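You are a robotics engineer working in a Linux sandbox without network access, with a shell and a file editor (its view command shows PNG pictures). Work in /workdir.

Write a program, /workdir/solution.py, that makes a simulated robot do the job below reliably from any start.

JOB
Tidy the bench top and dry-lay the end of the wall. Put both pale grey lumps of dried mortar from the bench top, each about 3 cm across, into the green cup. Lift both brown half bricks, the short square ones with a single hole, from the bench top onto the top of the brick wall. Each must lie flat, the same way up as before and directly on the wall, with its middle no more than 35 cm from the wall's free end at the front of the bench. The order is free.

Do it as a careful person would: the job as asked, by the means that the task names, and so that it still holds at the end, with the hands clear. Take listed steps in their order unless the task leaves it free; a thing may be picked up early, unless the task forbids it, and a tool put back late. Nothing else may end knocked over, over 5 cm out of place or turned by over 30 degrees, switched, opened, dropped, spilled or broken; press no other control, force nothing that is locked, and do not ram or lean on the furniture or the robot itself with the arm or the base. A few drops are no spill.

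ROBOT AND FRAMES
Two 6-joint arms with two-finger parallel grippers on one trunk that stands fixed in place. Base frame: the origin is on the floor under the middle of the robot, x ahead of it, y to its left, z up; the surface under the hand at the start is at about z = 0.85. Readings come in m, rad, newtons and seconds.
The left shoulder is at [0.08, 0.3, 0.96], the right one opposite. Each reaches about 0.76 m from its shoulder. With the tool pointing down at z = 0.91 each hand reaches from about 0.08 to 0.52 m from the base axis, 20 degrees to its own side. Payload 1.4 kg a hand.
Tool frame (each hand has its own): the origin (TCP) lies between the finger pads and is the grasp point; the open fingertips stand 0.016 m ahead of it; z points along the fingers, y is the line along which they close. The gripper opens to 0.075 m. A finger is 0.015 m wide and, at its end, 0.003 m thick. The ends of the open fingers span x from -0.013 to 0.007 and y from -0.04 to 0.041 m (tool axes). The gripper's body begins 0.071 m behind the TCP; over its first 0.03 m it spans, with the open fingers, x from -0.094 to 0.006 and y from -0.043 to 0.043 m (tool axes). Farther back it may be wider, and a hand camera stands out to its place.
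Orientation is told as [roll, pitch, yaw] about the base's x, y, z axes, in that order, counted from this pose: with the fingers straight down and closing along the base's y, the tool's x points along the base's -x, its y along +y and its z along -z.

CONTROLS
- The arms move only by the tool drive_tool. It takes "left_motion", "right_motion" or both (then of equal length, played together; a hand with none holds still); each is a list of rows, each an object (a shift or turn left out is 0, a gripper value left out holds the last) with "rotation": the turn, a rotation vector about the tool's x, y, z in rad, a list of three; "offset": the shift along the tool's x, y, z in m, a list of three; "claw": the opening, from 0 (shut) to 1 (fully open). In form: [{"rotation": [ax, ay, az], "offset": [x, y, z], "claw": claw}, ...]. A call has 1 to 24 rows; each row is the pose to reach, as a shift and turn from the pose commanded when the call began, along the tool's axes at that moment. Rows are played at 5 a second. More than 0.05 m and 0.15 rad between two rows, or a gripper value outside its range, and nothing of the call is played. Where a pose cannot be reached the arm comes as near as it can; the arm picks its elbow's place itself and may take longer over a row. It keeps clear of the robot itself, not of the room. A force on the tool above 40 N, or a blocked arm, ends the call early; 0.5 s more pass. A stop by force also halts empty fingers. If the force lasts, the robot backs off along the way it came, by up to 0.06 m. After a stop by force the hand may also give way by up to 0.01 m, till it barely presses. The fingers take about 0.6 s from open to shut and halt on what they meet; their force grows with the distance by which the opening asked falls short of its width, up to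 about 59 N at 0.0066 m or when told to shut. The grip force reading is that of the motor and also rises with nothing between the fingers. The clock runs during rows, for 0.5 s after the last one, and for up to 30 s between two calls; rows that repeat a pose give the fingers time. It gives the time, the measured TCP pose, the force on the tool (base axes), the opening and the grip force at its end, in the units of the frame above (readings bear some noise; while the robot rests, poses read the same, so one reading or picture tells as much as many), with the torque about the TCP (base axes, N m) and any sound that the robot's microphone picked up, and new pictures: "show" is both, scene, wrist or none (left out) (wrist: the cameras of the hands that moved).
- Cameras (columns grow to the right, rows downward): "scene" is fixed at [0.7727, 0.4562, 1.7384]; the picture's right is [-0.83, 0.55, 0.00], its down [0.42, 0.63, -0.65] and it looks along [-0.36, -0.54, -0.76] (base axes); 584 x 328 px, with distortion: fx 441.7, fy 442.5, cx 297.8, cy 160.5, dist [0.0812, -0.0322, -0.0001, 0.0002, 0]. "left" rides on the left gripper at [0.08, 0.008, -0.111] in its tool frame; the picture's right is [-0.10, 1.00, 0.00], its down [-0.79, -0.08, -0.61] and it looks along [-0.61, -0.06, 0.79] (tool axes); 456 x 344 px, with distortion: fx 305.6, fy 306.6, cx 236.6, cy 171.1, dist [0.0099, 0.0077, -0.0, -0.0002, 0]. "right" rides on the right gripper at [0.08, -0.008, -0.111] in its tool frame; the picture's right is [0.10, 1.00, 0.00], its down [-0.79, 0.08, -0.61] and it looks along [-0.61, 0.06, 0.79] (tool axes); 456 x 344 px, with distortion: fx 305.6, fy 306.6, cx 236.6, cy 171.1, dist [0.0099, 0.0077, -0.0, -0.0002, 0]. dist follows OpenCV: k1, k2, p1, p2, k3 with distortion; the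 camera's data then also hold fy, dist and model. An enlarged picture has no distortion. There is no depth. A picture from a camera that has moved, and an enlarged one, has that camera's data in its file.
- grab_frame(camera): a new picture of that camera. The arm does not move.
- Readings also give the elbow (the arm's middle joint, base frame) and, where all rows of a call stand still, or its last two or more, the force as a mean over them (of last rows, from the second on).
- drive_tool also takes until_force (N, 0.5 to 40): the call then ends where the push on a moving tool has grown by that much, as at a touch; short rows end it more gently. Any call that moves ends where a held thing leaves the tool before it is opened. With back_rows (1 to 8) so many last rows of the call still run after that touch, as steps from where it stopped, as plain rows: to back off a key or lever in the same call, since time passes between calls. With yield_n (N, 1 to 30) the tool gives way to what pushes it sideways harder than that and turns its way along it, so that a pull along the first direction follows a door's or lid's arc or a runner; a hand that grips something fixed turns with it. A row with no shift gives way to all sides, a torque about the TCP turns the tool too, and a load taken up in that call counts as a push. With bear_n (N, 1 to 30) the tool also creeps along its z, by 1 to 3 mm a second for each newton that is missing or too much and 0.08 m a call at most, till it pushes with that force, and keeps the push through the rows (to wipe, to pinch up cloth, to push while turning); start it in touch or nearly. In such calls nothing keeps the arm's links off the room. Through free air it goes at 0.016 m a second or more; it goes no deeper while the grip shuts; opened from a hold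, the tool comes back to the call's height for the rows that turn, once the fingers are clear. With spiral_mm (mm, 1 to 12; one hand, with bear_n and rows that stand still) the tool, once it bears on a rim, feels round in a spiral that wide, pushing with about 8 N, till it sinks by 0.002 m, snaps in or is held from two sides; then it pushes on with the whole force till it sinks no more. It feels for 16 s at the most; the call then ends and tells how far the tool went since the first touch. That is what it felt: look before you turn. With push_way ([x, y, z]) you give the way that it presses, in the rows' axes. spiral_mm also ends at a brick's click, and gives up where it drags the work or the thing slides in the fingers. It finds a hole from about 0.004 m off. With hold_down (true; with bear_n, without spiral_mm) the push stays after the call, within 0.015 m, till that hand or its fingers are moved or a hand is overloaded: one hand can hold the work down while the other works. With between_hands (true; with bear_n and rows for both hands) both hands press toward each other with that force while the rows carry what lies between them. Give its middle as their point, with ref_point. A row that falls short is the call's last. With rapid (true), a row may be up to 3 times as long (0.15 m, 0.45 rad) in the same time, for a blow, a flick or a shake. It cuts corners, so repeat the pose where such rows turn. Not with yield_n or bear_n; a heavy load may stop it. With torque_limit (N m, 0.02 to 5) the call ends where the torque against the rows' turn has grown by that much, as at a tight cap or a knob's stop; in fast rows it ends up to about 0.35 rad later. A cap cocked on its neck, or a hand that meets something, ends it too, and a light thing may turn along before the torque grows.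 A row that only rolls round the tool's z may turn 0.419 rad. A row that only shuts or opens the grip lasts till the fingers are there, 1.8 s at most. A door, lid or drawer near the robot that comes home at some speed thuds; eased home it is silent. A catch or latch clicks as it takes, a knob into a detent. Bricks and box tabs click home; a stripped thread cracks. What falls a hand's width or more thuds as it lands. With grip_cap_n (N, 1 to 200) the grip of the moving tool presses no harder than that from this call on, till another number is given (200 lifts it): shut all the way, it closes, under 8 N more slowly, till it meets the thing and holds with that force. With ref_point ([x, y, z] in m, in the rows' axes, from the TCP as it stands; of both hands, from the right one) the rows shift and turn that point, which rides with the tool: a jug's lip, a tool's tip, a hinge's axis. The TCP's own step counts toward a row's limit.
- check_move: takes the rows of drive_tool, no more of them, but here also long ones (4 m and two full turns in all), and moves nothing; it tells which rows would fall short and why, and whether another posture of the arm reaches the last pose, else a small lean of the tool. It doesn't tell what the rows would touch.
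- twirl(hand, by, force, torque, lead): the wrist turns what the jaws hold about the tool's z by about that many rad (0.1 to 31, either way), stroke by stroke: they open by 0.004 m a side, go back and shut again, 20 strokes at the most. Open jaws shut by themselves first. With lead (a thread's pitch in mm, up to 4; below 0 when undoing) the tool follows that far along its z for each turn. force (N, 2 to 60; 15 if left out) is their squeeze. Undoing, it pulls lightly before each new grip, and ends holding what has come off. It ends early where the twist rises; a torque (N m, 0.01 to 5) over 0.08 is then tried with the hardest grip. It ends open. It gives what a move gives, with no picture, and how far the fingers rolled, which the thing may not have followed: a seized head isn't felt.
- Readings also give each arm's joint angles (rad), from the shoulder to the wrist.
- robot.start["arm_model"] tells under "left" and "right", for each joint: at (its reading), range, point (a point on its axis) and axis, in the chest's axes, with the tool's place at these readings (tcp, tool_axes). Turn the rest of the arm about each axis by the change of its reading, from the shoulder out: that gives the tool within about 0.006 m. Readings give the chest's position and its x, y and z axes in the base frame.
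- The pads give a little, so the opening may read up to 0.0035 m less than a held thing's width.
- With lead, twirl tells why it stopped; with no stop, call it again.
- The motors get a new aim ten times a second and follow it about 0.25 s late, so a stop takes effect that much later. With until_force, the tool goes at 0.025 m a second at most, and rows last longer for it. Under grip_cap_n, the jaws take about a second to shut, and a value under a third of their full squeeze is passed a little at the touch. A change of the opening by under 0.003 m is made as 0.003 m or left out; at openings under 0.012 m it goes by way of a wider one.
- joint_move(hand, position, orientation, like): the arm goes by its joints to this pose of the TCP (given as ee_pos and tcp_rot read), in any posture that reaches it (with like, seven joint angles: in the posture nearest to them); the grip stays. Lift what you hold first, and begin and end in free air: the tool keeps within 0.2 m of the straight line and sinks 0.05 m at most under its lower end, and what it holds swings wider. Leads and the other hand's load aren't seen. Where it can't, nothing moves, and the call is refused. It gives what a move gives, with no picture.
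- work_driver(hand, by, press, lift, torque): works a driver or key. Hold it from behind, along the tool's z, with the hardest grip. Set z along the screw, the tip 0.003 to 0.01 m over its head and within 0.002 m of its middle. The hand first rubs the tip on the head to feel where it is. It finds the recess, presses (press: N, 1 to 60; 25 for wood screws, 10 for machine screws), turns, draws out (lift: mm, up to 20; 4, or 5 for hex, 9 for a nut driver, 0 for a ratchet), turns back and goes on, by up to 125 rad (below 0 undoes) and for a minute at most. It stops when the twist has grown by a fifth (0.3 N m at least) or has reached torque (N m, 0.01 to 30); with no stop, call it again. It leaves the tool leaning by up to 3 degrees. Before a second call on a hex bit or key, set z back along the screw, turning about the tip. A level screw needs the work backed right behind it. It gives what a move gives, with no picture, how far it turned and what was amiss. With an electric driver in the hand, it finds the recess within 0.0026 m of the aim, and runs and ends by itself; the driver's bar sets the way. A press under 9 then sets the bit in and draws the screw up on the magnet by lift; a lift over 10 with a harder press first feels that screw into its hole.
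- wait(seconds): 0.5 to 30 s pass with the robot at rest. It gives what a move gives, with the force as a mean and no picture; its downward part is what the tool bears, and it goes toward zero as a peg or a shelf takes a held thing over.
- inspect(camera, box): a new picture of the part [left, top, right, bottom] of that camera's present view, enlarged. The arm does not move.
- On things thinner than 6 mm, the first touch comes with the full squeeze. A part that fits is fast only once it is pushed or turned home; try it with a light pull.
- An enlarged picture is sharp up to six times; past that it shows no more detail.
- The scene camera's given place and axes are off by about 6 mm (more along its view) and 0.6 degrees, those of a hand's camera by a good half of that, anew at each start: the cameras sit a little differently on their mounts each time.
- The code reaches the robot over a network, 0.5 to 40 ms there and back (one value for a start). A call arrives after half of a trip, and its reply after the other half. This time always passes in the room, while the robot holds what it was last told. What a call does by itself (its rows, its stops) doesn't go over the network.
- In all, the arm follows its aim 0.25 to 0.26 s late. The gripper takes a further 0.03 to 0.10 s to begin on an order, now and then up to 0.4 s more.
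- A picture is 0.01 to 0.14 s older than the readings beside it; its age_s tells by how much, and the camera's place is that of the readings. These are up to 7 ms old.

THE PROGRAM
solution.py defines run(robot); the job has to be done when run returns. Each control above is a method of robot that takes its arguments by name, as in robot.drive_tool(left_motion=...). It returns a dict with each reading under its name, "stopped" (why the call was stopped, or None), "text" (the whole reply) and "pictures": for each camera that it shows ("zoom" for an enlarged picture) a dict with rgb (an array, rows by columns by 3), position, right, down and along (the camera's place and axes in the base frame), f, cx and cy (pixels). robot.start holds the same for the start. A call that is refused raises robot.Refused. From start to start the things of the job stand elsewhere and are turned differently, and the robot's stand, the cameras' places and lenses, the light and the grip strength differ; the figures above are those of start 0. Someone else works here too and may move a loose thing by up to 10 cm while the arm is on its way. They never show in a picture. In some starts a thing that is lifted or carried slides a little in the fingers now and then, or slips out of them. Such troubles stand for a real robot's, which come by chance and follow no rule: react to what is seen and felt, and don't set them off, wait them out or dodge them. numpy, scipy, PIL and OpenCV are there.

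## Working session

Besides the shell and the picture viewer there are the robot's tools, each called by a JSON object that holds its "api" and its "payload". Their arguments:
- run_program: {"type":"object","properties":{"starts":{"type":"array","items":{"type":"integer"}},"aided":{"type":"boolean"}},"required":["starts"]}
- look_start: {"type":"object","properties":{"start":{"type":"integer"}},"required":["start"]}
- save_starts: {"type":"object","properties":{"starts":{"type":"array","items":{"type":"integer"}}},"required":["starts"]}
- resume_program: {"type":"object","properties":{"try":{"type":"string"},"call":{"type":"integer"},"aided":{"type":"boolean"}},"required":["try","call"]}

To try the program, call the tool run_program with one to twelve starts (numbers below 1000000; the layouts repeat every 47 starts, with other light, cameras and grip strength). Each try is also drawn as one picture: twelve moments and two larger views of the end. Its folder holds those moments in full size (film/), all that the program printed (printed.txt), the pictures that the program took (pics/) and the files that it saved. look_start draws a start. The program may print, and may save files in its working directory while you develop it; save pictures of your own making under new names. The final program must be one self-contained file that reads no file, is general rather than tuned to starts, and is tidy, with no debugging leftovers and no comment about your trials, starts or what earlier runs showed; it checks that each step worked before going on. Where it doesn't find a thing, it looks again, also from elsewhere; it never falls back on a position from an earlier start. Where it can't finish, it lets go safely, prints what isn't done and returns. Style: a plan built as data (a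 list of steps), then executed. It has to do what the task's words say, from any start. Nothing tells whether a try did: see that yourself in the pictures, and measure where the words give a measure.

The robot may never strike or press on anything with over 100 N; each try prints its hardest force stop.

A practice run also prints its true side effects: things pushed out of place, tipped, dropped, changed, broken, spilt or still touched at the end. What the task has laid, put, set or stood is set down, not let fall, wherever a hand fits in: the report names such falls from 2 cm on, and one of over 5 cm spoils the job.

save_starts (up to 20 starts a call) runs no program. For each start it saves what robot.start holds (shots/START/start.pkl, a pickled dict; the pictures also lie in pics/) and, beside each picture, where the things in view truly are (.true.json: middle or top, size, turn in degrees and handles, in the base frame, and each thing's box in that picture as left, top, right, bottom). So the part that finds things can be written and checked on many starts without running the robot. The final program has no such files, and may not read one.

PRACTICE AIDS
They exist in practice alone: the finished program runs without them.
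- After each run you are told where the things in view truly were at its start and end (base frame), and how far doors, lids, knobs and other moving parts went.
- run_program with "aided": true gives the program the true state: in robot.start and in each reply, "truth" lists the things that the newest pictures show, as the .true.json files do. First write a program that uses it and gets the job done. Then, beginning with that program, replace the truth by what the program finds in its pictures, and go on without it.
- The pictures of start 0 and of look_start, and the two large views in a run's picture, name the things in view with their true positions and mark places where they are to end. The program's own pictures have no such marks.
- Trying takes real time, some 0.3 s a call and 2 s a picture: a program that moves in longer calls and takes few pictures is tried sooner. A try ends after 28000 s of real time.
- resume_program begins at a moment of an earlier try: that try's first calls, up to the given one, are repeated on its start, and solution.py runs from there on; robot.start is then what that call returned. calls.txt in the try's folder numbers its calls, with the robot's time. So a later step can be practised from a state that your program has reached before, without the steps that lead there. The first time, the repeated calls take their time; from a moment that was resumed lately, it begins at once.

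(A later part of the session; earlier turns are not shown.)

{"api": "run_program", "payload": {"starts": [19,55,56,57,59,60,61,62,63,64,65,66]}}

```text
start 19: the program ran to its end; ended at 327 s after 251 calls; force stops 0; side effects: none; picture: runs/026_start19/film.png
truly, at the start (base frame, m): mortar dropping middle [0.449, -0.006, 0.86], turned 86.0 degrees; mixing cup middle [0.511, 0.281, 0.893], turned 102.0 degrees; mortar dropping middle [0.492, 0.14, 0.858], turned -88.0 degrees; half brick middle [0.505, -0.197, 0.878], turned -74.0 degrees; brick wall top top [0.5, -0.391, 0.894], turned -90.0 degrees; half brick middle [0.553, -0.037, 0.878], turned 27.0 degrees; mortared block middle [0.718, 0.335, 0.887], turned -88.0 degrees; concrete block middle [0.718, 0.08, 0.878], turned -87.0 degrees
truly, at the end (base frame, m): mortar dropping middle [0.512, 0.28, 0.864], turned 161.0 degrees; mixing cup middle [0.511, 0.279, 0.893], turned 100.0 degrees; mortar dropping middle [0.531, 0.293, 0.863], turned -61.0 degrees; half brick middle [0.36, -0.387, 0.922], turned -91.0 degrees; half brick middle [0.487, -0.389, 0.922], turned 0.0 degrees
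lay one: the hand's camera does not show the half brick
lay the other: the hand's camera does not show the half brick
The job is done.

start 55: the program ran to its end; ended at 388 s after 272 calls; force stops 0; side effects: none; picture: runs/026_start55/film.png
truly, at the start (base frame, m): mortar dropping middle [0.54, -0.04, 0.86], turned -80.0 degrees; mixing cup middle [0.588, 0.268, 0.893], turned 70.0 degrees; mortar dropping middle [0.636, 0.073, 0.858], turned -178.0 degrees; half brick middle [0.556, -0.212, 0.878], turned 116.0 degrees; brick wall top top [0.65, -0.391, 0.894], turned -90.0 degrees; half brick middle [0.708, -0.101, 0.878], turned 149.0 degrees; mortared block middle [0.743, 0.335, 0.887], turned -88.0 degrees; concrete block middle [0.743, 0.08, 0.878], turned -87.0 degrees
truly, at the end (base frame, m): mortar dropping middle [0.596, 0.268, 0.864], turned -37.0 degrees; mixing cup middle [0.588, 0.268, 0.893], turned 70.0 degrees; mortar dropping middle [0.618, 0.27, 0.868], turned -155.0 degrees; half brick middle [0.653, -0.39, 0.922], turned 90.0 degrees; half brick middle [0.521, -0.389, 0.922], turned 90.0 degrees
lay one: the half brick is not seen lying squarely on the wall
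The job is done.

start 56: the program ran to its end; ended at 321 s after 235 calls; force stops 0; side effects: none; picture: runs/026_start56/film.png
truly, at the start (base frame, m): mortar dropping middle [0.601, 0.109, 0.86], turned -80.0 degrees; mixing cup middle [0.577, 0.256, 0.893], turned -171.0 degrees; mortar dropping middle [0.485, 0.141, 0.858], turned 162.0 degrees; half brick middle [0.506, -0.18, 0.878], turned 162.0 degrees; brick wall top top [0.65, -0.391, 0.894], turned -90.0 degrees; half brick middle [0.553, -0.015, 0.878], turned -45.0 degrees; mortared block middle [0.734, 0.335, 0.887], turned -88.0 degrees; concrete block middle [0.734, 0.08, 0.878], turned -87.0 degrees; face brick middle [0.734, 0.59, 0.878], turned -94.0 degrees
truly, at the end (base frame, m): mortar dropping middle [0.554, 0.271, 0.864], turned -149.0 degrees; mixing cup middle [0.577, 0.256, 0.893], turned -171.0 degrees; mortar dropping middle [0.584, 0.256, 0.862], turned 170.0 degrees; half brick middle [0.643, -0.392, 0.922], turned -179.0 degrees; half brick middle [0.518, -0.391, 0.922], turned -88.0 degrees
lay one: the hand's camera does not show the half brick
lay the other: stopped in row 7 (right hand): the held thing left the tool
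The job is done.

start 57: the program ran to its end; ended at 264 s after 190 calls; force stops 0; side effects: none; picture: runs/026_start57/film.png
truly, at the start (base frame, m): mortar dropping middle [0.412, -0.026, 0.86], turned 149.0 degrees; mixing cup middle [0.424, 0.192, 0.893], turned 2.0 degrees; mortar dropping middle [0.46, -0.032, 0.858], turned -91.0 degrees; half brick middle [0.433, -0.297, 0.878], turned 5.0 degrees; brick wall top top [0.5, -0.491, 0.894], turned -90.0 degrees; half brick middle [0.44, -0.14, 0.878], turned 4.0 degrees; mortared block middle [0.665, 0.197, 0.887], turned -88.0 degrees; concrete block middle [0.665, -0.058, 0.878], turned -87.0 degrees
truly, at the end (base frame, m): mortar dropping middle [0.423, 0.193, 0.864], turned 158.0 degrees; mixing cup middle [0.425, 0.192, 0.893], turned 1.0 degrees; mortar dropping middle [0.452, 0.201, 0.862], turned -111.0 degrees; half brick middle [0.485, -0.484, 0.922], turned -1.0 degrees; half brick middle [0.367, -0.487, 0.922], turned 0.0 degrees
The job is done.

start 59: the program ran to its end; ended at 261 s after 191 calls; force stops 0; side effects: none; picture: runs/026_start59/film.png
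truly, at the start (base frame, m): mortar dropping middle [0.434, -0.104, 0.86], turned -129.0 degrees; mixing cup middle [0.414, 0.105, 0.893], turned -177.0 degrees; mortar dropping middle [0.553, 0.006, 0.858], turned 2.0 degrees; half brick middle [0.525, -0.239, 0.878], turned 107.0 degrees; brick wall top top [0.55, -0.441, 0.894], turned -90.0 degrees; half brick middle [0.575, -0.091, 0.878], turned 106.0 degrees; face brick middle [0.715, 0.501, 0.878], turned -94.0 degrees; concrete block middle [0.715, -0.009, 0.878], turned -87.0 degrees
truly, at the end (base frame, m): mortar dropping middle [0.426, 0.121, 0.864], turned -131.0 degrees; mixing cup middle [0.414, 0.105, 0.893], turned -176.0 degrees; mortar dropping middle [0.407, 0.101, 0.865], turned -37.0 degrees; half brick middle [0.537, -0.443, 0.922], turned 92.0 degrees; brick wall top top [0.55, -0.441, 0.894], turned -90.0 degrees; half brick middle [0.42, -0.443, 0.922], turned 93.0 degrees
The job is done.

start 60: the program ran to its end; ended at 327 s after 232 calls; force stops 0; side effects: none; picture: runs/026_start60/film.png
truly, at the start (base frame, m): mortar dropping middle [0.515, -0.053, 0.86], turned 156.0 degrees; mixing cup middle [0.563, 0.242, 0.893], turned 36.0 degrees; mortar dropping middle [0.59, 0.078, 0.858], turned 47.0 degrees; half brick middle [0.598, -0.189, 0.878], turned -158.0 degrees; brick wall top top [0.65, -0.391, 0.894], turned -90.0 degrees; half brick middle [0.6, -0.03, 0.878], turned -90.0 degrees; mortared block middle [0.715, 0.335, 0.887], turned -88.0 degrees; concrete block middle [0.715, 0.08, 0.878], turned -87.0 degrees; face brick middle [0.715, 0.59, 0.878], turned -94.0 degrees
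truly, at the end (base frame, m): mortar dropping middle [0.557, 0.246, 0.864], turned 177.0 degrees; mixing cup middle [0.562, 0.242, 0.893], turned 35.0 degrees; mortar dropping middle [0.588, 0.252, 0.861], turned 171.0 degrees; half brick middle [0.636, -0.386, 0.922], turned -178.0 degrees; half brick middle [0.512, -0.386, 0.922], turned -87.0 degrees
The job is done.

start 61: the program ran to its end; ended at 270 s after 193 calls; force stops 0; side effects: none; picture: runs/026_start61/film.png
truly, at the start (base frame, m): mortar dropping middle [0.379, 0.116, 0.86], turned -99.0 degrees; mixing cup middle [0.555, 0.288, 0.893], turned 79.0 degrees; mortar dropping middle [0.456, 0.028, 0.858], turned -141.0 degrees; half brick middle [0.466, -0.231, 0.878], turned -173.0 degrees; brick wall top top [0.5, -0.441, 0.894], turned -90.0 degrees; half brick middle [0.521, -0.083, 0.878], turned -7.0 degrees; mortared block middle [0.709, 0.285, 0.887], turned -88.0 degrees; face brick middle [0.709, 0.54, 0.878], turned -94.0 degrees; concrete block middle [0.709, 0.03, 0.878], turned -87.0 degrees
truly, at the end (base frame, m): mortar dropping middle [0.565, 0.29, 0.864], turned -40.0 degrees; mixing cup middle [0.555, 0.288, 0.893], turned 79.0 degrees; mortar dropping middle [0.536, 0.267, 0.862], turned 99.0 degrees; half brick middle [0.499, -0.445, 0.922], turned -177.0 degrees; half brick middle [0.384, -0.446, 0.922], turned 3.0 degrees
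truly, parts that move: agitator switch turns from -40 (shut) to 40 (open) degrees: -40 at the start, -40 to -40 on the way, -40 at the end; emergency stop slides from 0 (shut) to 8 (open) mm: 0 at the start, 0 to 0 on the way, 0 at the end; belt speed dial turns from -60 (shut) to 60 (open) degrees: 0 at the start, 0 to 0 on the way, 0 at the end
The job is done.

start 62: the program ran to its end; ended at 501 s after 351 calls; force stops 0; side effects: half brick tipped; half brick was dropped, not set down; picture: runs/026_start62/film.png
truly, at the start (base frame, m): mortar dropping middle [0.445, 0.097, 0.86], turned -145.0 degrees; mixing cup middle [0.61, 0.204, 0.893], turned 54.0 degrees; mortar dropping middle [0.596, 0.032, 0.858], turned 75.0 degrees; half brick middle [0.528, -0.251, 0.878], turned 93.0 degrees; brick wall top top [0.55, -0.441, 0.894], turned -90.0 degrees; half brick middle [0.6, -0.111, 0.878], turned -108.0 degrees; mortared block middle [0.781, 0.285, 0.887], turned -88.0 degrees
truly, at the end (base frame, m): mixing cup middle [0.609, 0.204, 0.893], turned 55.0 degrees; half brick middle [0.423, -0.354, 0.2], turned 179.0 degrees; brick wall top top [0.55, -0.441, 0.894], turned -90.0 degrees; half brick middle [0.528, -0.437, 0.922], turned -90.0 degrees
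truly, parts that move: emergency stop slides from 0 (shut) to 8 (open) mm: 0 at the start, 0 to 0 on the way, 0 at the end; agitator switch turns from -40 (shut) to 40 (open) degrees: -40 at the start, -40 to -40 on the way, -40 at the end
lay one: stopped in row 9 (right hand): the held thing left the tool
lay the other: no view shows any bricks that could be tried x4
Not done: lay the other

start 63: the program ran to its end; ended at 256 s after 178 calls; force stops 0; side effects: none; picture: runs/026_start63/film.png
truly, at the start (base frame, m): mortar dropping middle [0.366, -0.07, 0.86], turned -169.0 degrees; mixing cup middle [0.38, 0.142, 0.893], turned -99.0 degrees; mortar dropping middle [0.507, 0.128, 0.858], turned -131.0 degrees; half brick middle [0.378, -0.178, 0.878], turned 148.0 degrees; brick wall top top [0.5, -0.441, 0.894], turned -90.0 degrees; half brick middle [0.455, -0.044, 0.878], turned -88.0 degrees; mortared block middle [0.607, 0.285, 0.887], turned -88.0 degrees; face brick middle [0.607, 0.54, 0.878], turned -94.0 degrees; concrete block middle [0.607, 0.03, 0.878], turned -87.0 degrees
truly, at the end (base frame, m): mortar dropping middle [0.374, 0.145, 0.864], turned -75.0 degrees; mixing cup middle [0.38, 0.142, 0.893], turned -99.0 degrees; mortar dropping middle [0.4, 0.121, 0.862], turned -116.0 degrees; half brick middle [0.492, -0.448, 0.922], turned 89.0 degrees; half brick middle [0.375, -0.444, 0.922], turned -90.0 degrees
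The job is done.

start 64: the program ran to its end; ended at 328 s after 228 calls; force stops 0; side effects: none; picture: runs/026_start64/film.png
truly, at the start (base frame, m): mortar dropping middle [0.526, 0.033, 0.86], turned -118.0 degrees; mixing cup middle [0.514, 0.256, 0.893], turned 2.0 degrees; mortar dropping middle [0.438, -0.017, 0.858], turned -120.0 degrees; half brick middle [0.586, -0.257, 0.878], turned 159.0 degrees; brick wall top top [0.6, -0.441, 0.894], turned -90.0 degrees; half brick middle [0.651, -0.131, 0.878], turned 93.0 degrees; mortared block middle [0.656, 0.285, 0.887], turned -88.0 degrees; concrete block middle [0.656, 0.03, 0.878], turned -87.0 degrees; face brick middle [0.656, 0.54, 0.878], turned -94.0 degrees
truly, at the end (base frame, m): mortar dropping middle [0.542, 0.258, 0.864], turned -104.0 degrees; mixing cup middle [0.514, 0.256, 0.893], turned 2.0 degrees; mortar dropping middle [0.503, 0.258, 0.862], turned -26.0 degrees; half brick middle [0.571, -0.437, 0.922], turned 93.0 degrees; brick wall top top [0.6, -0.441, 0.894], turned -90.0 degrees; half brick middle [0.452, -0.438, 0.922], turned 93.0 degrees
The job is done.

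start 65: the program ran to its end; ended at 928 s after 523 calls; force stops 0; side effects: half brick is still touched; picture: runs/026_start65/film.png
truly, at the start (base frame, m): mortar dropping middle [0.445, 0.082, 0.86], turned 36.0 degrees; mixing cup middle [0.454, 0.263, 0.893], turned -117.0 degrees; mortar dropping middle [0.523, 0.03, 0.858], turned -17.0 degrees; half brick middle [0.451, -0.242, 0.878], turned 74.0 degrees; brick wall top top [0.5, -0.441, 0.894], turned -90.0 degrees; half brick middle [0.468, -0.075, 0.878], turned -95.0 degrees; mortared block middle [0.699, 0.285, 0.887], turned -88.0 degrees
truly, at the end (base frame, m): mortar dropping middle [0.446, 0.269, 0.864], turned 13.0 degrees; mixing cup middle [0.449, 0.266, 0.893], turned -121.0 degrees; mortar dropping middle [0.443, 0.239, 0.86], turned 8.0 degrees; half brick middle [0.371, -0.451, 0.922], turned 82.0 degrees; brick wall top top [0.5, -0.441, 0.894], turned -90.0 degrees; half brick middle [0.237, -0.283, 0.961], turned -128.0 degrees
lay one: the hand's camera does not show the half brick
lay the other: the hand's camera does not show the half brick x4
lay the other: no view shows any bricks that could be tried x2
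lay the other: the hand's camera does not show the half brick x4
lay the other: no view shows any bricks that could be tried x2
Not done: lay the other

start 66: the program ran to its end; ended at 266 s after 190 calls; force stops 0; side effects: none; picture: runs/026_start66/film.png
truly, at the start (base frame, m): mortar dropping middle [0.449, -0.006, 0.86], turned 86.0 degrees; mixing cup middle [0.511, 0.281, 0.893], turned 102.0 degrees; mortar dropping middle [0.492, 0.14, 0.858], turned -88.0 degrees; half brick middle [0.505, -0.197, 0.878], turned -74.0 degrees; half brick middle [0.553, -0.037, 0.878], turned 27.0 degrees; mortared block middle [0.718, 0.335, 0.887], turned -88.0 degrees; concrete block middle [0.718, 0.08, 0.878], turned -87.0 degrees
truly, at the end (base frame, m): mortar dropping middle [0.515, 0.276, 0.864], turned 170.0 degrees; mixing cup middle [0.511, 0.28, 0.893], turned 101.0 degrees; mortar dropping middle [0.509, 0.282, 0.878], turned -21.0 degrees; half brick middle [0.485, -0.387, 0.922], turned -90.0 degrees; half brick middle [0.365, -0.387, 0.922], turned 0.0 degrees
The job is done.
```

```bash
cd /workdir && grep -B16 -m1 "SAID" runs/026_start62/notes.txt | grep -v "^look\|^mount" | cut -c1-170; echo; grep -B26 -m1 "SAID" runs/026_start65/notes.txt | grep -v "^look\|^mount" | cut -c1-170; grep "^survey\|^confirm\|^SAID" runs/026_start65/notes.txt | cut -c1-100 | head -8
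```

```text
    right 4 goal [ 0.5149 -0.2237  0.9284  0.0873  0.4   ] miss [ 1. -0.  3.  4. -2.] w 0.0531 F [2.2, 0.1, 1.9]  
    right 2 goal [ 0.5149 -0.2237  0.9284  0.0873  0.4   ] miss [-1. -0. -5. -1. -4.] w 0.0531 F [4.2, -0.2, 1.6]  
    right 2 goal [ 0.5149 -0.2237  0.9284  0.0873  0.4   ] miss [-2. -1. -4. -2. -9.] w 0.0531 F [-2.2, 0.0, -2.5]  
    right 2 goal [ 0.5149 -0.2237  0.9284  0.0873  0.4   ] miss [ 1. -0.  2. -2.  1.] w 0.0531 F [3.9, 1.3, -0.1]  
    right 2 goal [ 0.5149 -0.2237  0.9284  0.0873  0.4   ] miss [1. 0. 2. 1. 3.] w 0.0531 F [3.6, 0.6, -0.1]  
    right 8 goal [ 0.5174 -0.2235  0.9014  0.0873  0.4   ] miss [ 1.  0. 10. -0. 20.] w 0.0531 F [-1.8, -0.6, 1.9]  
    right 2 goal [ 0.5174 -0.2235  0.9014  0.0873  0.4   ] miss [ 2.  1.  2.  2. 10.] w 0.0531 F [-2.0, -0.6, 1.8]  
    right 2 goal [ 0.5174 -0.2235  0.9014  0.0873  0.4   ] miss [ 3.  0.  0. -0.  8.] w 0.0531 F [-4.8, -0.8, -0.3]  
    right 2 goal [ 0.5174 -0.2235  0.9014  0.0873  0.4   ] miss [ 3.  1. -0. -0. 12.] w 0.0531 F [2.5, 0.4, 3.1]  
    right 2 goal [ 0.5174 -0.2235  0.9014  0.0873  0.4   ] miss [ 3.  0. -0. -0. 12.] w 0.0531 F [5.4, 0.9, 1.5]  
    right 3 goal [ 0.5174 -0.2235  0.9014  0.0873  0.4   ] miss [ 2.  1. -1. -0. 10.] w 0.0301 F [-0.8, 1.3, 0.5]  
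    right 8 goal [ 0.5174 -0.2235  0.9014  0.0873  0.4   ] miss [ 2. -1.  2.  6.  8.] w 0.03 F [-5.3, -0.9, -7.6]  
    right 7 goal [ 0.5174 -0.2235  0.9314  0.0873  0.4   ] miss [ -9.   2. -10.  -0. -49.] w 0.03 F [-5.1, -0.6, -10.5]  
    right 2 goal [ 0.5174 -0.2235  0.9314  0.0873  0.4   ] miss [ -4.   1.  -9.  -0. -25.] w 0.03 F [2.2, 0.4, -10.8]  
    right 2 goal [ 0.5174 -0.2235  0.9314  0.0873  0.4   ] miss [ 0.  1.  2. -3.  3.] w 0.03 F [-4.6, -0.5, -11.2]  
    right 9 goal [ 0.5183 -0.297   0.9754  0.0776  0.4   ] miss [10.  1. 15. -5. 64.] w 0.0 F [0.4, -0.5, -0.2] stopped in row 9 (right hand): the held thing left the too
SAID Could not yet lay one half brick on the wall: stopped in row 9 (right hand): the held thing left the tool; the commanded pose is now the measured one

===== gauge the wall's end
    left 20 goal [0.17 0.47 1.   1.   0.2 ] miss [ 1. -2.  0.  0. -1.] w 0.0749 F [0.7, -0.9, -0.7]  
    right 10 goal [ 0.24 -0.28  1.    0.1   0.2 ] miss [ -0.  -2.   0.  -2. -12.] w 0.0749 F [2.7, -1.2, 2.0]  
wall fit [ 0.3122 -0.4529  0.894   0.0021  0.    ] -0.9021 21
    right 9 goal [ 0.2921 -0.3928  0.964   0.0021  0.3   ] miss [ 1. -1.  1.  7.  5.] w 0.0749 F [0.2, 0.7, 1.1]  
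wall fit [ 0.3164 -0.4488  0.8952  0.0053  0.0041] -0.6452 43
    right 7 goal [ 0.2773 -0.4294  0.964   0.0021  0.3   ] miss [ 1. -1.  4.  3.  4.] w 0.0749 F [-0.4, 0.6, 1.5]  
wall fit [ 0.3153 -0.4494  0.898  -0.0147 -0.0398] -0.8152 42
    right 11 goal [ 0.24 -0.28  1.    0.1   0.2 ] miss [ 2. -0.  0. -2.  6.] w 0.0749 F [1.6, 0.1, 2.4]  
===== lay one half brick on the wall
survey {'bricks': [[0.474, -0.083, 0.907], [0.457, -0.25, 0.907], [0.478, -0.422, 0.951], [0.582, -0.422, 0.951]], 'lumps': [[0.45, 0.074, 0.859], [0.528, 0.023, 0.859]],
    right 3 goal [ 0.24 -0.28  1.    0.1   0.2 ] miss [ 1.  1.  1. -1.  4.] w 0.053 F [2.3, -1.0, 0.3]  
    right 14 goal [ 0.4683 -0.4193  1.     -0.2844  0.2   ] miss [ 1.  1.  5. 10. 13.] w 0.053 F [-6.7, 2.8, -2.8]  
SAID Could not yet lay one half brick on the wall: the hand's camera does not show the half brick
survey {'bricks': [[0.474, -0.083, 0.907], [0.457, -0.25, 0.907], [0.478, -0.422, 0.951], [0.582, -0
SAID Could not yet lay one half brick on the wall: the hand's camera does not show the half brick
survey {'bricks': [[0.457, -0.25, 0.907], [0.474, -0.083, 0.907], [0.478, -0.422, 0.951], [0.582, -0
confirm [0.0573 0.0024] -0.0003 1.5533
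survey {'bricks': [[0.474, -0.083, 0.907], [0.582, -0.422, 0.951]], 'lumps': [[0.45, 0.075, 0.859], 
SAID Could not yet lay the other half brick on the wall: the hand's camera does not show the half br
survey {'bricks': [[0.474, -0.083, 0.907], [0.582, -0.422, 0.951]], 'lumps': [[0.45, 0.075, 0.859], 
survey {'bricks': [[0.582, -0.422, 0.951]], 'lumps': [[0.45, 0.075, 0.859], [0.528, 0.023, 0.859]], 
```

View /workdir/runs/026_start65/film.png

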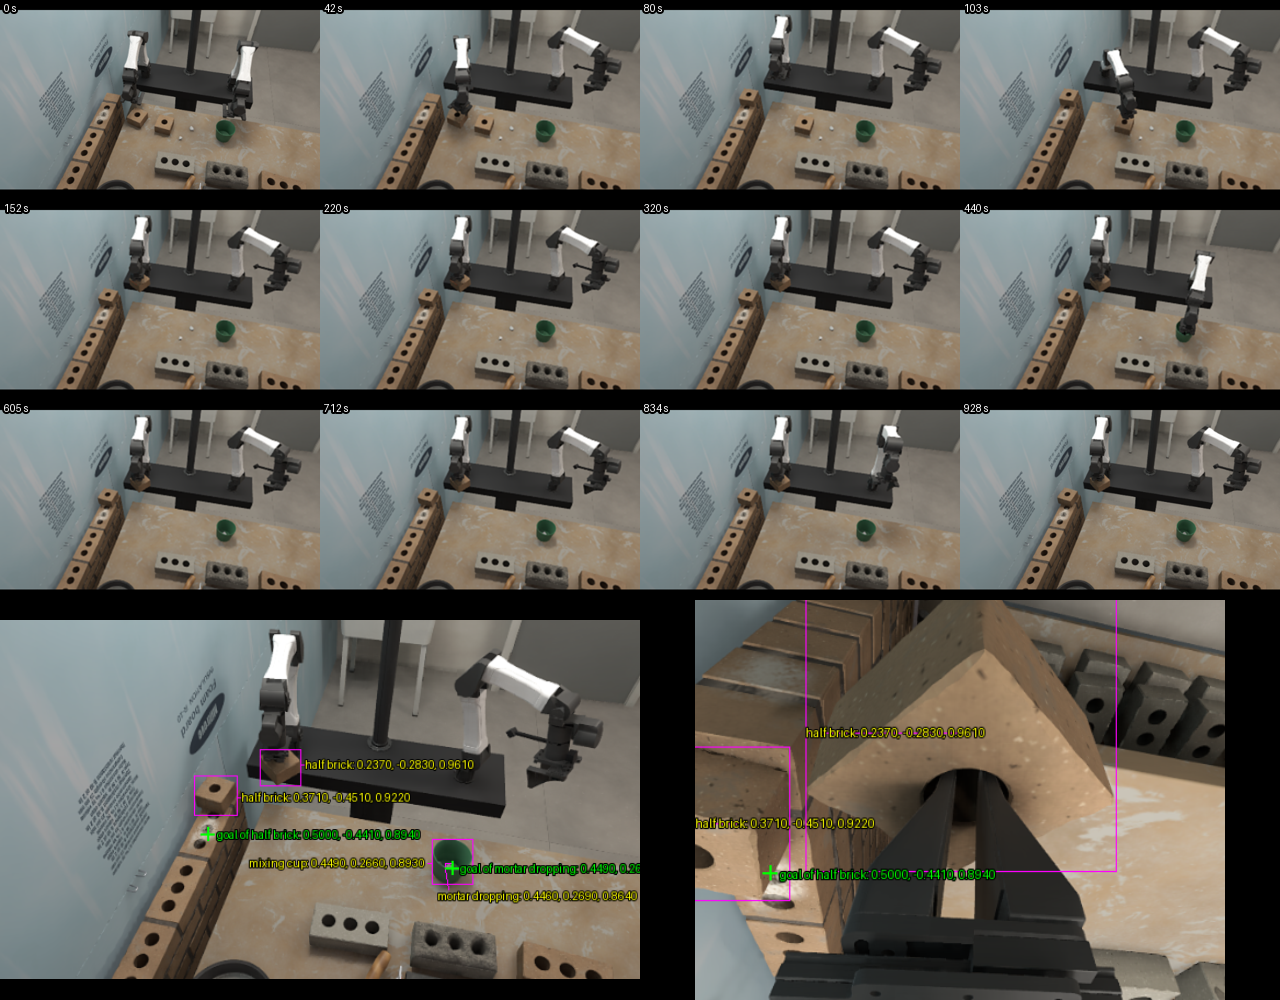

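```bash
cd /workdir && awk '/^survey/{n++} n==4' runs/026_start65/notes.txt | grep -v "^look\|^mount" | tail -14 | cut -c1-190; awk '/^survey/{n++} n==2' runs/026_start55/notes.txt | grep -v "^look\|^mount" | tail -3 | cut -c1-190;  grep -B4 "^SAID" runs/026_start55/notes.txt runs/026_start19/notes.txt -h | grep -v "^look\|^mount" | cut -c1-200; grep -c . runs/026_start65/calls.txt; grep -n "0.2666" runs/026_start65/calls.txt | head -2 | cut -c1-300
```

```text
    right 2 goal [ 0.4633 -0.0687  0.9359  0.5207  0.3   ] miss [-0.  0.  1.  1.  4.] w 0.0 F [5.4, 3.2, 1.8]  
    right 8 goal [ 0.4649 -0.0678  0.9089  0.5207  0.3   ] miss [-1.  0.  4. -1.  9.] w 0.0 F [-2.8, -0.1, -2.0]  
    right 2 goal [ 0.4649 -0.0678  0.9089  0.5207  0.3   ] miss [ 0.  0.  5. -1. 11.] w 0.0 F [-0.4, -0.7, 0.5]  
    right 2 goal [ 0.4649 -0.0678  0.9089  0.5207  0.3   ] miss [ 2.  1.  3. -1. 13.] w 0.0 F [0.5, -0.3, 2.0]  
    right 2 goal [ 0.4649 -0.0678  0.9089  0.5207  0.3   ] miss [ 0. -0. -2. -1. -9.] w 0.0 F [0.2, 0.2, 0.3]  
    right 2 goal [ 0.4649 -0.0678  0.9089  0.5207  0.3   ] miss [ -0.  -0.  -3.   1. -10.] w 0.0 F [4.6, 2.5, 1.9]  
    right 8 goal [ 0.4649 -0.0678  0.9089  0.5207  0.3   ] miss [ -3.  -2.  -8.   1. -19.] w 0.0 F [2.3, 1.9, 2.8]  
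    right 3 goal [ 0.4649 -0.0678  0.9089  0.5207  0.3   ] miss [ -3.  -2.  -8.   3. -19.] w 0.0 F [-0.3, 0.5, 0.9]  
    right 18 goal [ 0.4354 -0.1633  0.9089  0.5207  0.3   ] miss [ 2. 23. -5. -6. 31.] w 0.0 F [4.2, 7.6, 4.7]  
    right 8 goal [ 0.4374 -0.1408  0.9038  0.515   0.331 ] miss [0. 2. 1. 0. 6.] w 0.0 F [-2.3, -0.4, -1.3]  
    right 3 goal [ 0.4374 -0.1408  0.9038  0.515   0.331 ] miss [0. 2. 1. 0. 6.] w 0.0 F [-0.6, -0.1, -0.5]  
    right 9 goal [ 0.4374 -0.1408  0.9488  0.515   0.331 ] miss [-11.  -3. -21.   3. -66.] w 0.0008 F [-5.6, -2.2, -9.6]  
    right 15 goal [ 0.24 -0.28  1.    0.1   0.2 ] miss [ -2.   0.  -6.   3. -37.] w 0.0008 F [2.1, 0.0, -6.3]  
===== lay the other half brick on the wall
confirm [0.1898 0.0005] 0.0083 1.5533
    right 18 goal [ 0.24 -0.28  1.    0.1   0.2 ] miss [ 3.  1.  1. -1.  6.] w 0.0529 F [1.7, -0.6, 1.1]  
===== lay the other half brick on the wall
    right 8 goal [ 0.641  -0.3646  0.9988 -0.0105  0.75  ] miss [-0.  1.  5. -7.  9.] w 0.0529 F [-7.7, 1.6, -3.1]  
    right 6 goal [ 0.5973 -0.3569  1.     -0.1611  0.6   ] miss [  1.   0. -10.  -1. -19.] w 0.0529 F [3.1, -1.6, 0.1]  
SAID Could not yet lay one half brick on the wall: the half brick is not seen lying squarely on the wall
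--
    left 3 goal [ 0.601   0.2698  0.9654 -0.0557  0.55  ] miss [ 0.  0. -5. -2.  0.] w 0.0747 F [-5.6, 0.5, -2.1]  
    left 23 goal [0.17 0.47 1.   1.   0.2 ] miss [1. 2. 0. 3. 4.] w 0.0747 F [2.0, 2.0, 0.9]  
SAID The job is done.
--
    right 3 goal [ 0.24 -0.28  1.    0.1   0.2 ] miss [2. 0. 1. 3. 2.] w 0.053 F [1.9, -1.6, 0.9]  
    right 15 goal [ 0.5291 -0.3356  1.     -0.0757  0.35  ] miss [ 1.  2.  2. 11.  5.] w 0.053 F [-6.6, 1.4, -4.3]  
SAID Could not yet lay one half brick on the wall: the hand's camera does not show the half brick
--
    right 3 goal [ 0.24 -0.28  1.    0.1   0.2 ] miss [ 3.  1.  0. -6.  2.] w 0.0529 F [2.3, 0.1, 1.3]  
    right 15 goal [ 0.5291 -0.3356  1.     -0.0757  0.35  ] miss [ 1.  3.  4. 11.  4.] w 0.0529 F [-7.2, 0.4, -3.9]  
SAID Could not yet lay the other half brick on the wall: the hand's camera does not show the half brick
--
    left 3 goal [ 0.5138  0.2829  0.9641 -0.0377  0.4   ] miss [ -1.  -0. -22.  -2. -37.] w 0.0746 F [2.2, -0.9, -2.0]  
    left 20 goal [0.17 0.47 1.   1.   0.2 ] miss [1. 2. 1. 0. 6.] w 0.0746 F [0.9, 0.7, 1.4]  
SAID The job is done.
523
```

```bash
cd /workdir && wc -l parts/* && cat dev/build.sh && cat dev/ed.py && cat parts/1_head.py parts/2_shapes.py
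```

```text
   80 parts/1_head.py
  103 parts/2_shapes.py
   69 parts/3_kin.py
  183 parts/4_arm.py
  120 parts/5_view.py
  311 parts/6_find.py
  193 parts/7_plan.py
  341 parts/8_job.py
 1400 total
#!/bin/bash
cd /workdir
if [ "$1" = final ]; then cat parts/*.py | grep -v '# DEV$' > solution.py; else cat parts/*.py dev/wrap.py $@ > solution.py; fi
python3 -c "import ast;ast.parse(open('/workdir/solution.py').read())" && wc -l solution.py
def ed(part, *pairs):
    import glob
    p=glob.glob(f'/workdir/parts/{part}_*')[0]; s=open(p).read()
    for a,b in zip(pairs[::2],pairs[1::2]):
        assert s.count(a)==1,(part,s.count(a),a)
        s=s.replace(a,b)
    open(p,'w').write(s)
def cut(part,a,b,new=''):
    import glob
    p=glob.glob(f'/workdir/parts/{part}_*')[0]; s=open(p).read(); i=s.index(a); j=s.index(b,i); open(p,'w').write(s[:i]+new+s[j:])
"""Lay two half bricks on the end of a wall and put two mortar lumps into a cup.

The scene camera maps the bench, and a hand's camera corrects the aim before each
contact. A half brick is wider than the gripper opens, so the right hand pinches it
between its hole and one side. The left hand sets the lumps down inside the cup.

A pose is (x, y, z, heading, lean): the fingers always close along a level line,
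heading turns the hand about the vertical, and lean tips it forward from straight down.
"""
from collections import namedtuple
from copy import copy
from dataclasses import dataclass, replace
from functools import cached_property, partial
from itertools import combinations, product

import cv2
import numpy as np
from scipy.ndimage import gaussian_filter1d, map_coordinates, maximum_filter
from scipy.optimize import differential_evolution, least_squares
from scipy.spatial.transform import Rotation

# The things of the job (m, N).
BENCH_Z = 0.85
BRICK_HALF, BRICK_HEIGHT, BRICK_WEIGHT = 0.046, 0.057, 8.3
BRICK_TOP = BENCH_Z + BRICK_HEIGHT
HOLE_WIDTH = 0.0345
WALL_TOP, LAYING_SPAN = BENCH_Z + 0.044, 0.35
LAID_TOP = WALL_TOP + BRICK_HEIGHT
CUP_HEIGHT, CUP_FLOOR = 0.085, 0.007
CUP_RIM_RADIUS, CUP_BORE_RADIUS, CUP_FOOT_RADIUS = 0.0505, 0.047, 0.0395
LUMP_RISE, WIDEST_LUMP = 0.009, 0.038
LUMP_Z = BENCH_Z + LUMP_RISE
WORK_AREA = np.array([[0.24, -0.60], [0.84, 0.46]])

# The robot (m, rad, N m / rad).
SHOULDER = {"left": np.array([0.06, 0.3, 0.96]), "right": np.array([0.06, -0.3, 0.96])}
JOINT_AXES = np.eye(3)[[2, 1, 1, 1, 0, 2]]
LINKS = np.array([[0.02, 0, 0], [0, 0, 0.264], [-0.06, 0, 0.245], [0, 0, 0.0738],
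                  [0, 0, 0], [0.044, 0, 0.1666]])
JOINT_LOW = np.array([-2.5, -1.5, 0.45, -1.53, -1.53, -2.05])
JOINT_HIGH = np.array([2.5, 2.0, 3.05, 1.53, 1.53, 2.05])
STIFFNESS = np.array([80.0, 80.0, 80.0, 10.0, 10.0, 10.0])
FULL_OPENING, EMPTY_OPENING = 0.075, 0.008
POINTING_DOWN = np.diag([-1.0, 1.0, -1.0])
PARKED = {"left": np.array([0.17, 0.47, 1.0, 1.0, 0.2]),
          "right": np.array([0.24, -0.28, 1.0, 0.1, 0.2])}
UP = np.array([0.0, 0.0, 1.0, 0.0, 0.0])
CAMERA_MOUNT, CAMERA_SLANT = np.array([0.08, 0.0, -0.111]), 0.66
MOUNT_ERRORS = Rotation.from_euler("y", -0.53).apply(
    np.mgrid[-0.008:0.008:49j, -0.008:0.008:41j, -0.004:0.004:5j].reshape(3, -1).T)

# How the work is done (m, N).
SLOTS = (0.175, 0.055, 0.295)
PINCH_ASIDE, PINCH_OPENING, PINCH_WIDTHS = 0.03, 0.053, (0.023, 0.038)
LUMP_OPENING, LUMP_SQUEEZE, LIGHT_PRESS = 0.062, 14, 1.8
HOVER, CARRY_GAP, TRAVEL_Z = 0.045, 0.03, 1.0
EASY_REACH, FULL_REACH = 0.4, 0.71
AWKWARD, TRIES, PASSES = 0.3, 7, 2
LOOKOUTS = [("right", (0.30, -0.15, 1.10, 0.4, 0.3)), ("left", (0.30, 0.15, 1.10, -0.3, 0.3)),
            ("right", (0.30, -0.38, 1.10, -0.1, 0.3)), ("left", (0.30, 0.30, 1.10, 0.0, 0.2)),
            ("right", (0.46, -0.18, 1.06, 1.1, 0.35)), ("left", (0.46, 0.30, 1.06, -0.9, 0.35))]

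# Pictures.
LIGHT, WARMTH, GREEN = range(3)
CELL = 0.002


DEBUG, NOTES = [], []  # DEV
def note(*a): NOTES.append(" ".join(str(np.round(x, 4)) if isinstance(x, (float, np.ndarray)) else str(x) for x in a))  # DEV
Choice = namedtuple("Choice", "cost route")


class Setback(Exception):
    """A step did not have the effect that it should have had."""


class Impasse(Setback):
    """A step cannot be done as things stand."""


# ---------------------------------------------------------------- shapes

def unit(angle):
    return np.stack([np.cos(angle), np.sin(angle)], axis=-1)


def frame(angle):
    return unit(angle + np.array([0, np.pi / 2]))


def bearing(vector):
    return np.arctan2(vector[1], vector[0])


def length(vectors):
    return np.linalg.norm(vectors, axis=-1)


def apart(a, b):
    """The distance as seen from above."""
    return length(a[..., :2] - b[..., :2])


def at_level(xy, z):
    return np.concatenate([xy, np.full_like(xy[..., :1], z)], axis=-1)


def in_work_area(point, border=0.0):
    return bool(((WORK_AREA[0] + border < point[:2]) & (point[:2] < WORK_AREA[1] - border)).all())


def past_corner(a, b):
    """The signed distance from a corner, given those from its two faces."""
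    return np.hypot(np.maximum(a, 0), np.maximum(b, 0)) + np.minimum(np.maximum(a, b), 0)


AROUND = unit(np.linspace(0, 2 * np.pi, 48, endpoint=False))


@dataclass(frozen=True, eq=False)
class Thing:
    """An upright, rounded box; its top is at its place, or that much above it."""
    place: np.ndarray
    yaw: float = 0.0
    half: tuple = (0.0, 0.0)
    radius: float = 0.0
    above: float = 0.0

    def side_gap(self, points):
        beyond = abs((points[..., :2] - self.place[:2]) @ frame(self.yaw).T) - self.half
        return past_corner(beyond[..., 0], beyond[..., 1]) - self.radius

    def gap(self, points):
        return past_corner(self.side_gap(points), points[..., 2] - self.place[2] - self.above)

    def moved(self, shift):
        return replace(self, place=self.place + shift)


def half_brick(hole, yaw):
    return Thing(hole, yaw, (BRICK_HALF, BRICK_HALF))


@dataclass(frozen=True, eq=False)
class Wall:
    """The middle of the wall top's free end, and the way that the wall runs from there."""
    end: np.ndarray
    heading: float

    def point(self, along, aside=0.0, up=0.0):
        return self.end + np.r_[[along, aside] @ frame(self.heading), up]

    def locate(self, point):
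        """How far along the wall the point is, and how far towards the bench."""
        return frame(self.heading) @ (point[:2] - self.end[:2])

    def obstacles(self):
        """The wall itself, and all that is behind it."""
        return [Thing(self.point(0.5), self.heading, (0.5, BRICK_HALF)),
                Thing(self.point(0.3, -0.2, 1.0), self.heading, (0.8, 0.11))]

    def has_bench_under(self, point):
        """Whether the point is well within the bench's front edge and the one by the wall."""
        return bool((self.locate(point) > (0.06, 0.17)).all())

    def is_under(self, point):
        return abs(self.locate(point)[1]) < 0.06

    def free_slots(self, obstacles):
        """The half bricks as they could lie on the wall, the best place first."""
        slots = [half_brick(self.point(along, up=BRICK_HEIGHT), self.heading) for along in SLOTS]
        higher = [thing for thing in obstacles if thing.place[2] > WALL_TOP + BRICK_HEIGHT / 2]
        return [slot for slot in slots
                if all(thing.side_gap(slot.place) > BRICK_HALF + 0.01 for thing in higher)]

    def carries(self, brick):
        """Whether the brick lies on the wall's end as it should."""
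        along, aside = self.locate(brick.place)
        askew = (brick.yaw - self.heading + np.pi / 4) % (np.pi / 2) - np.pi / 4
        return (0.03 < along < LAYING_SPAN - 0.02 and abs(aside) < 0.025 and abs(askew) < 0.35
                and abs(brick.place[2] - LAID_TOP) < 0.025)
```

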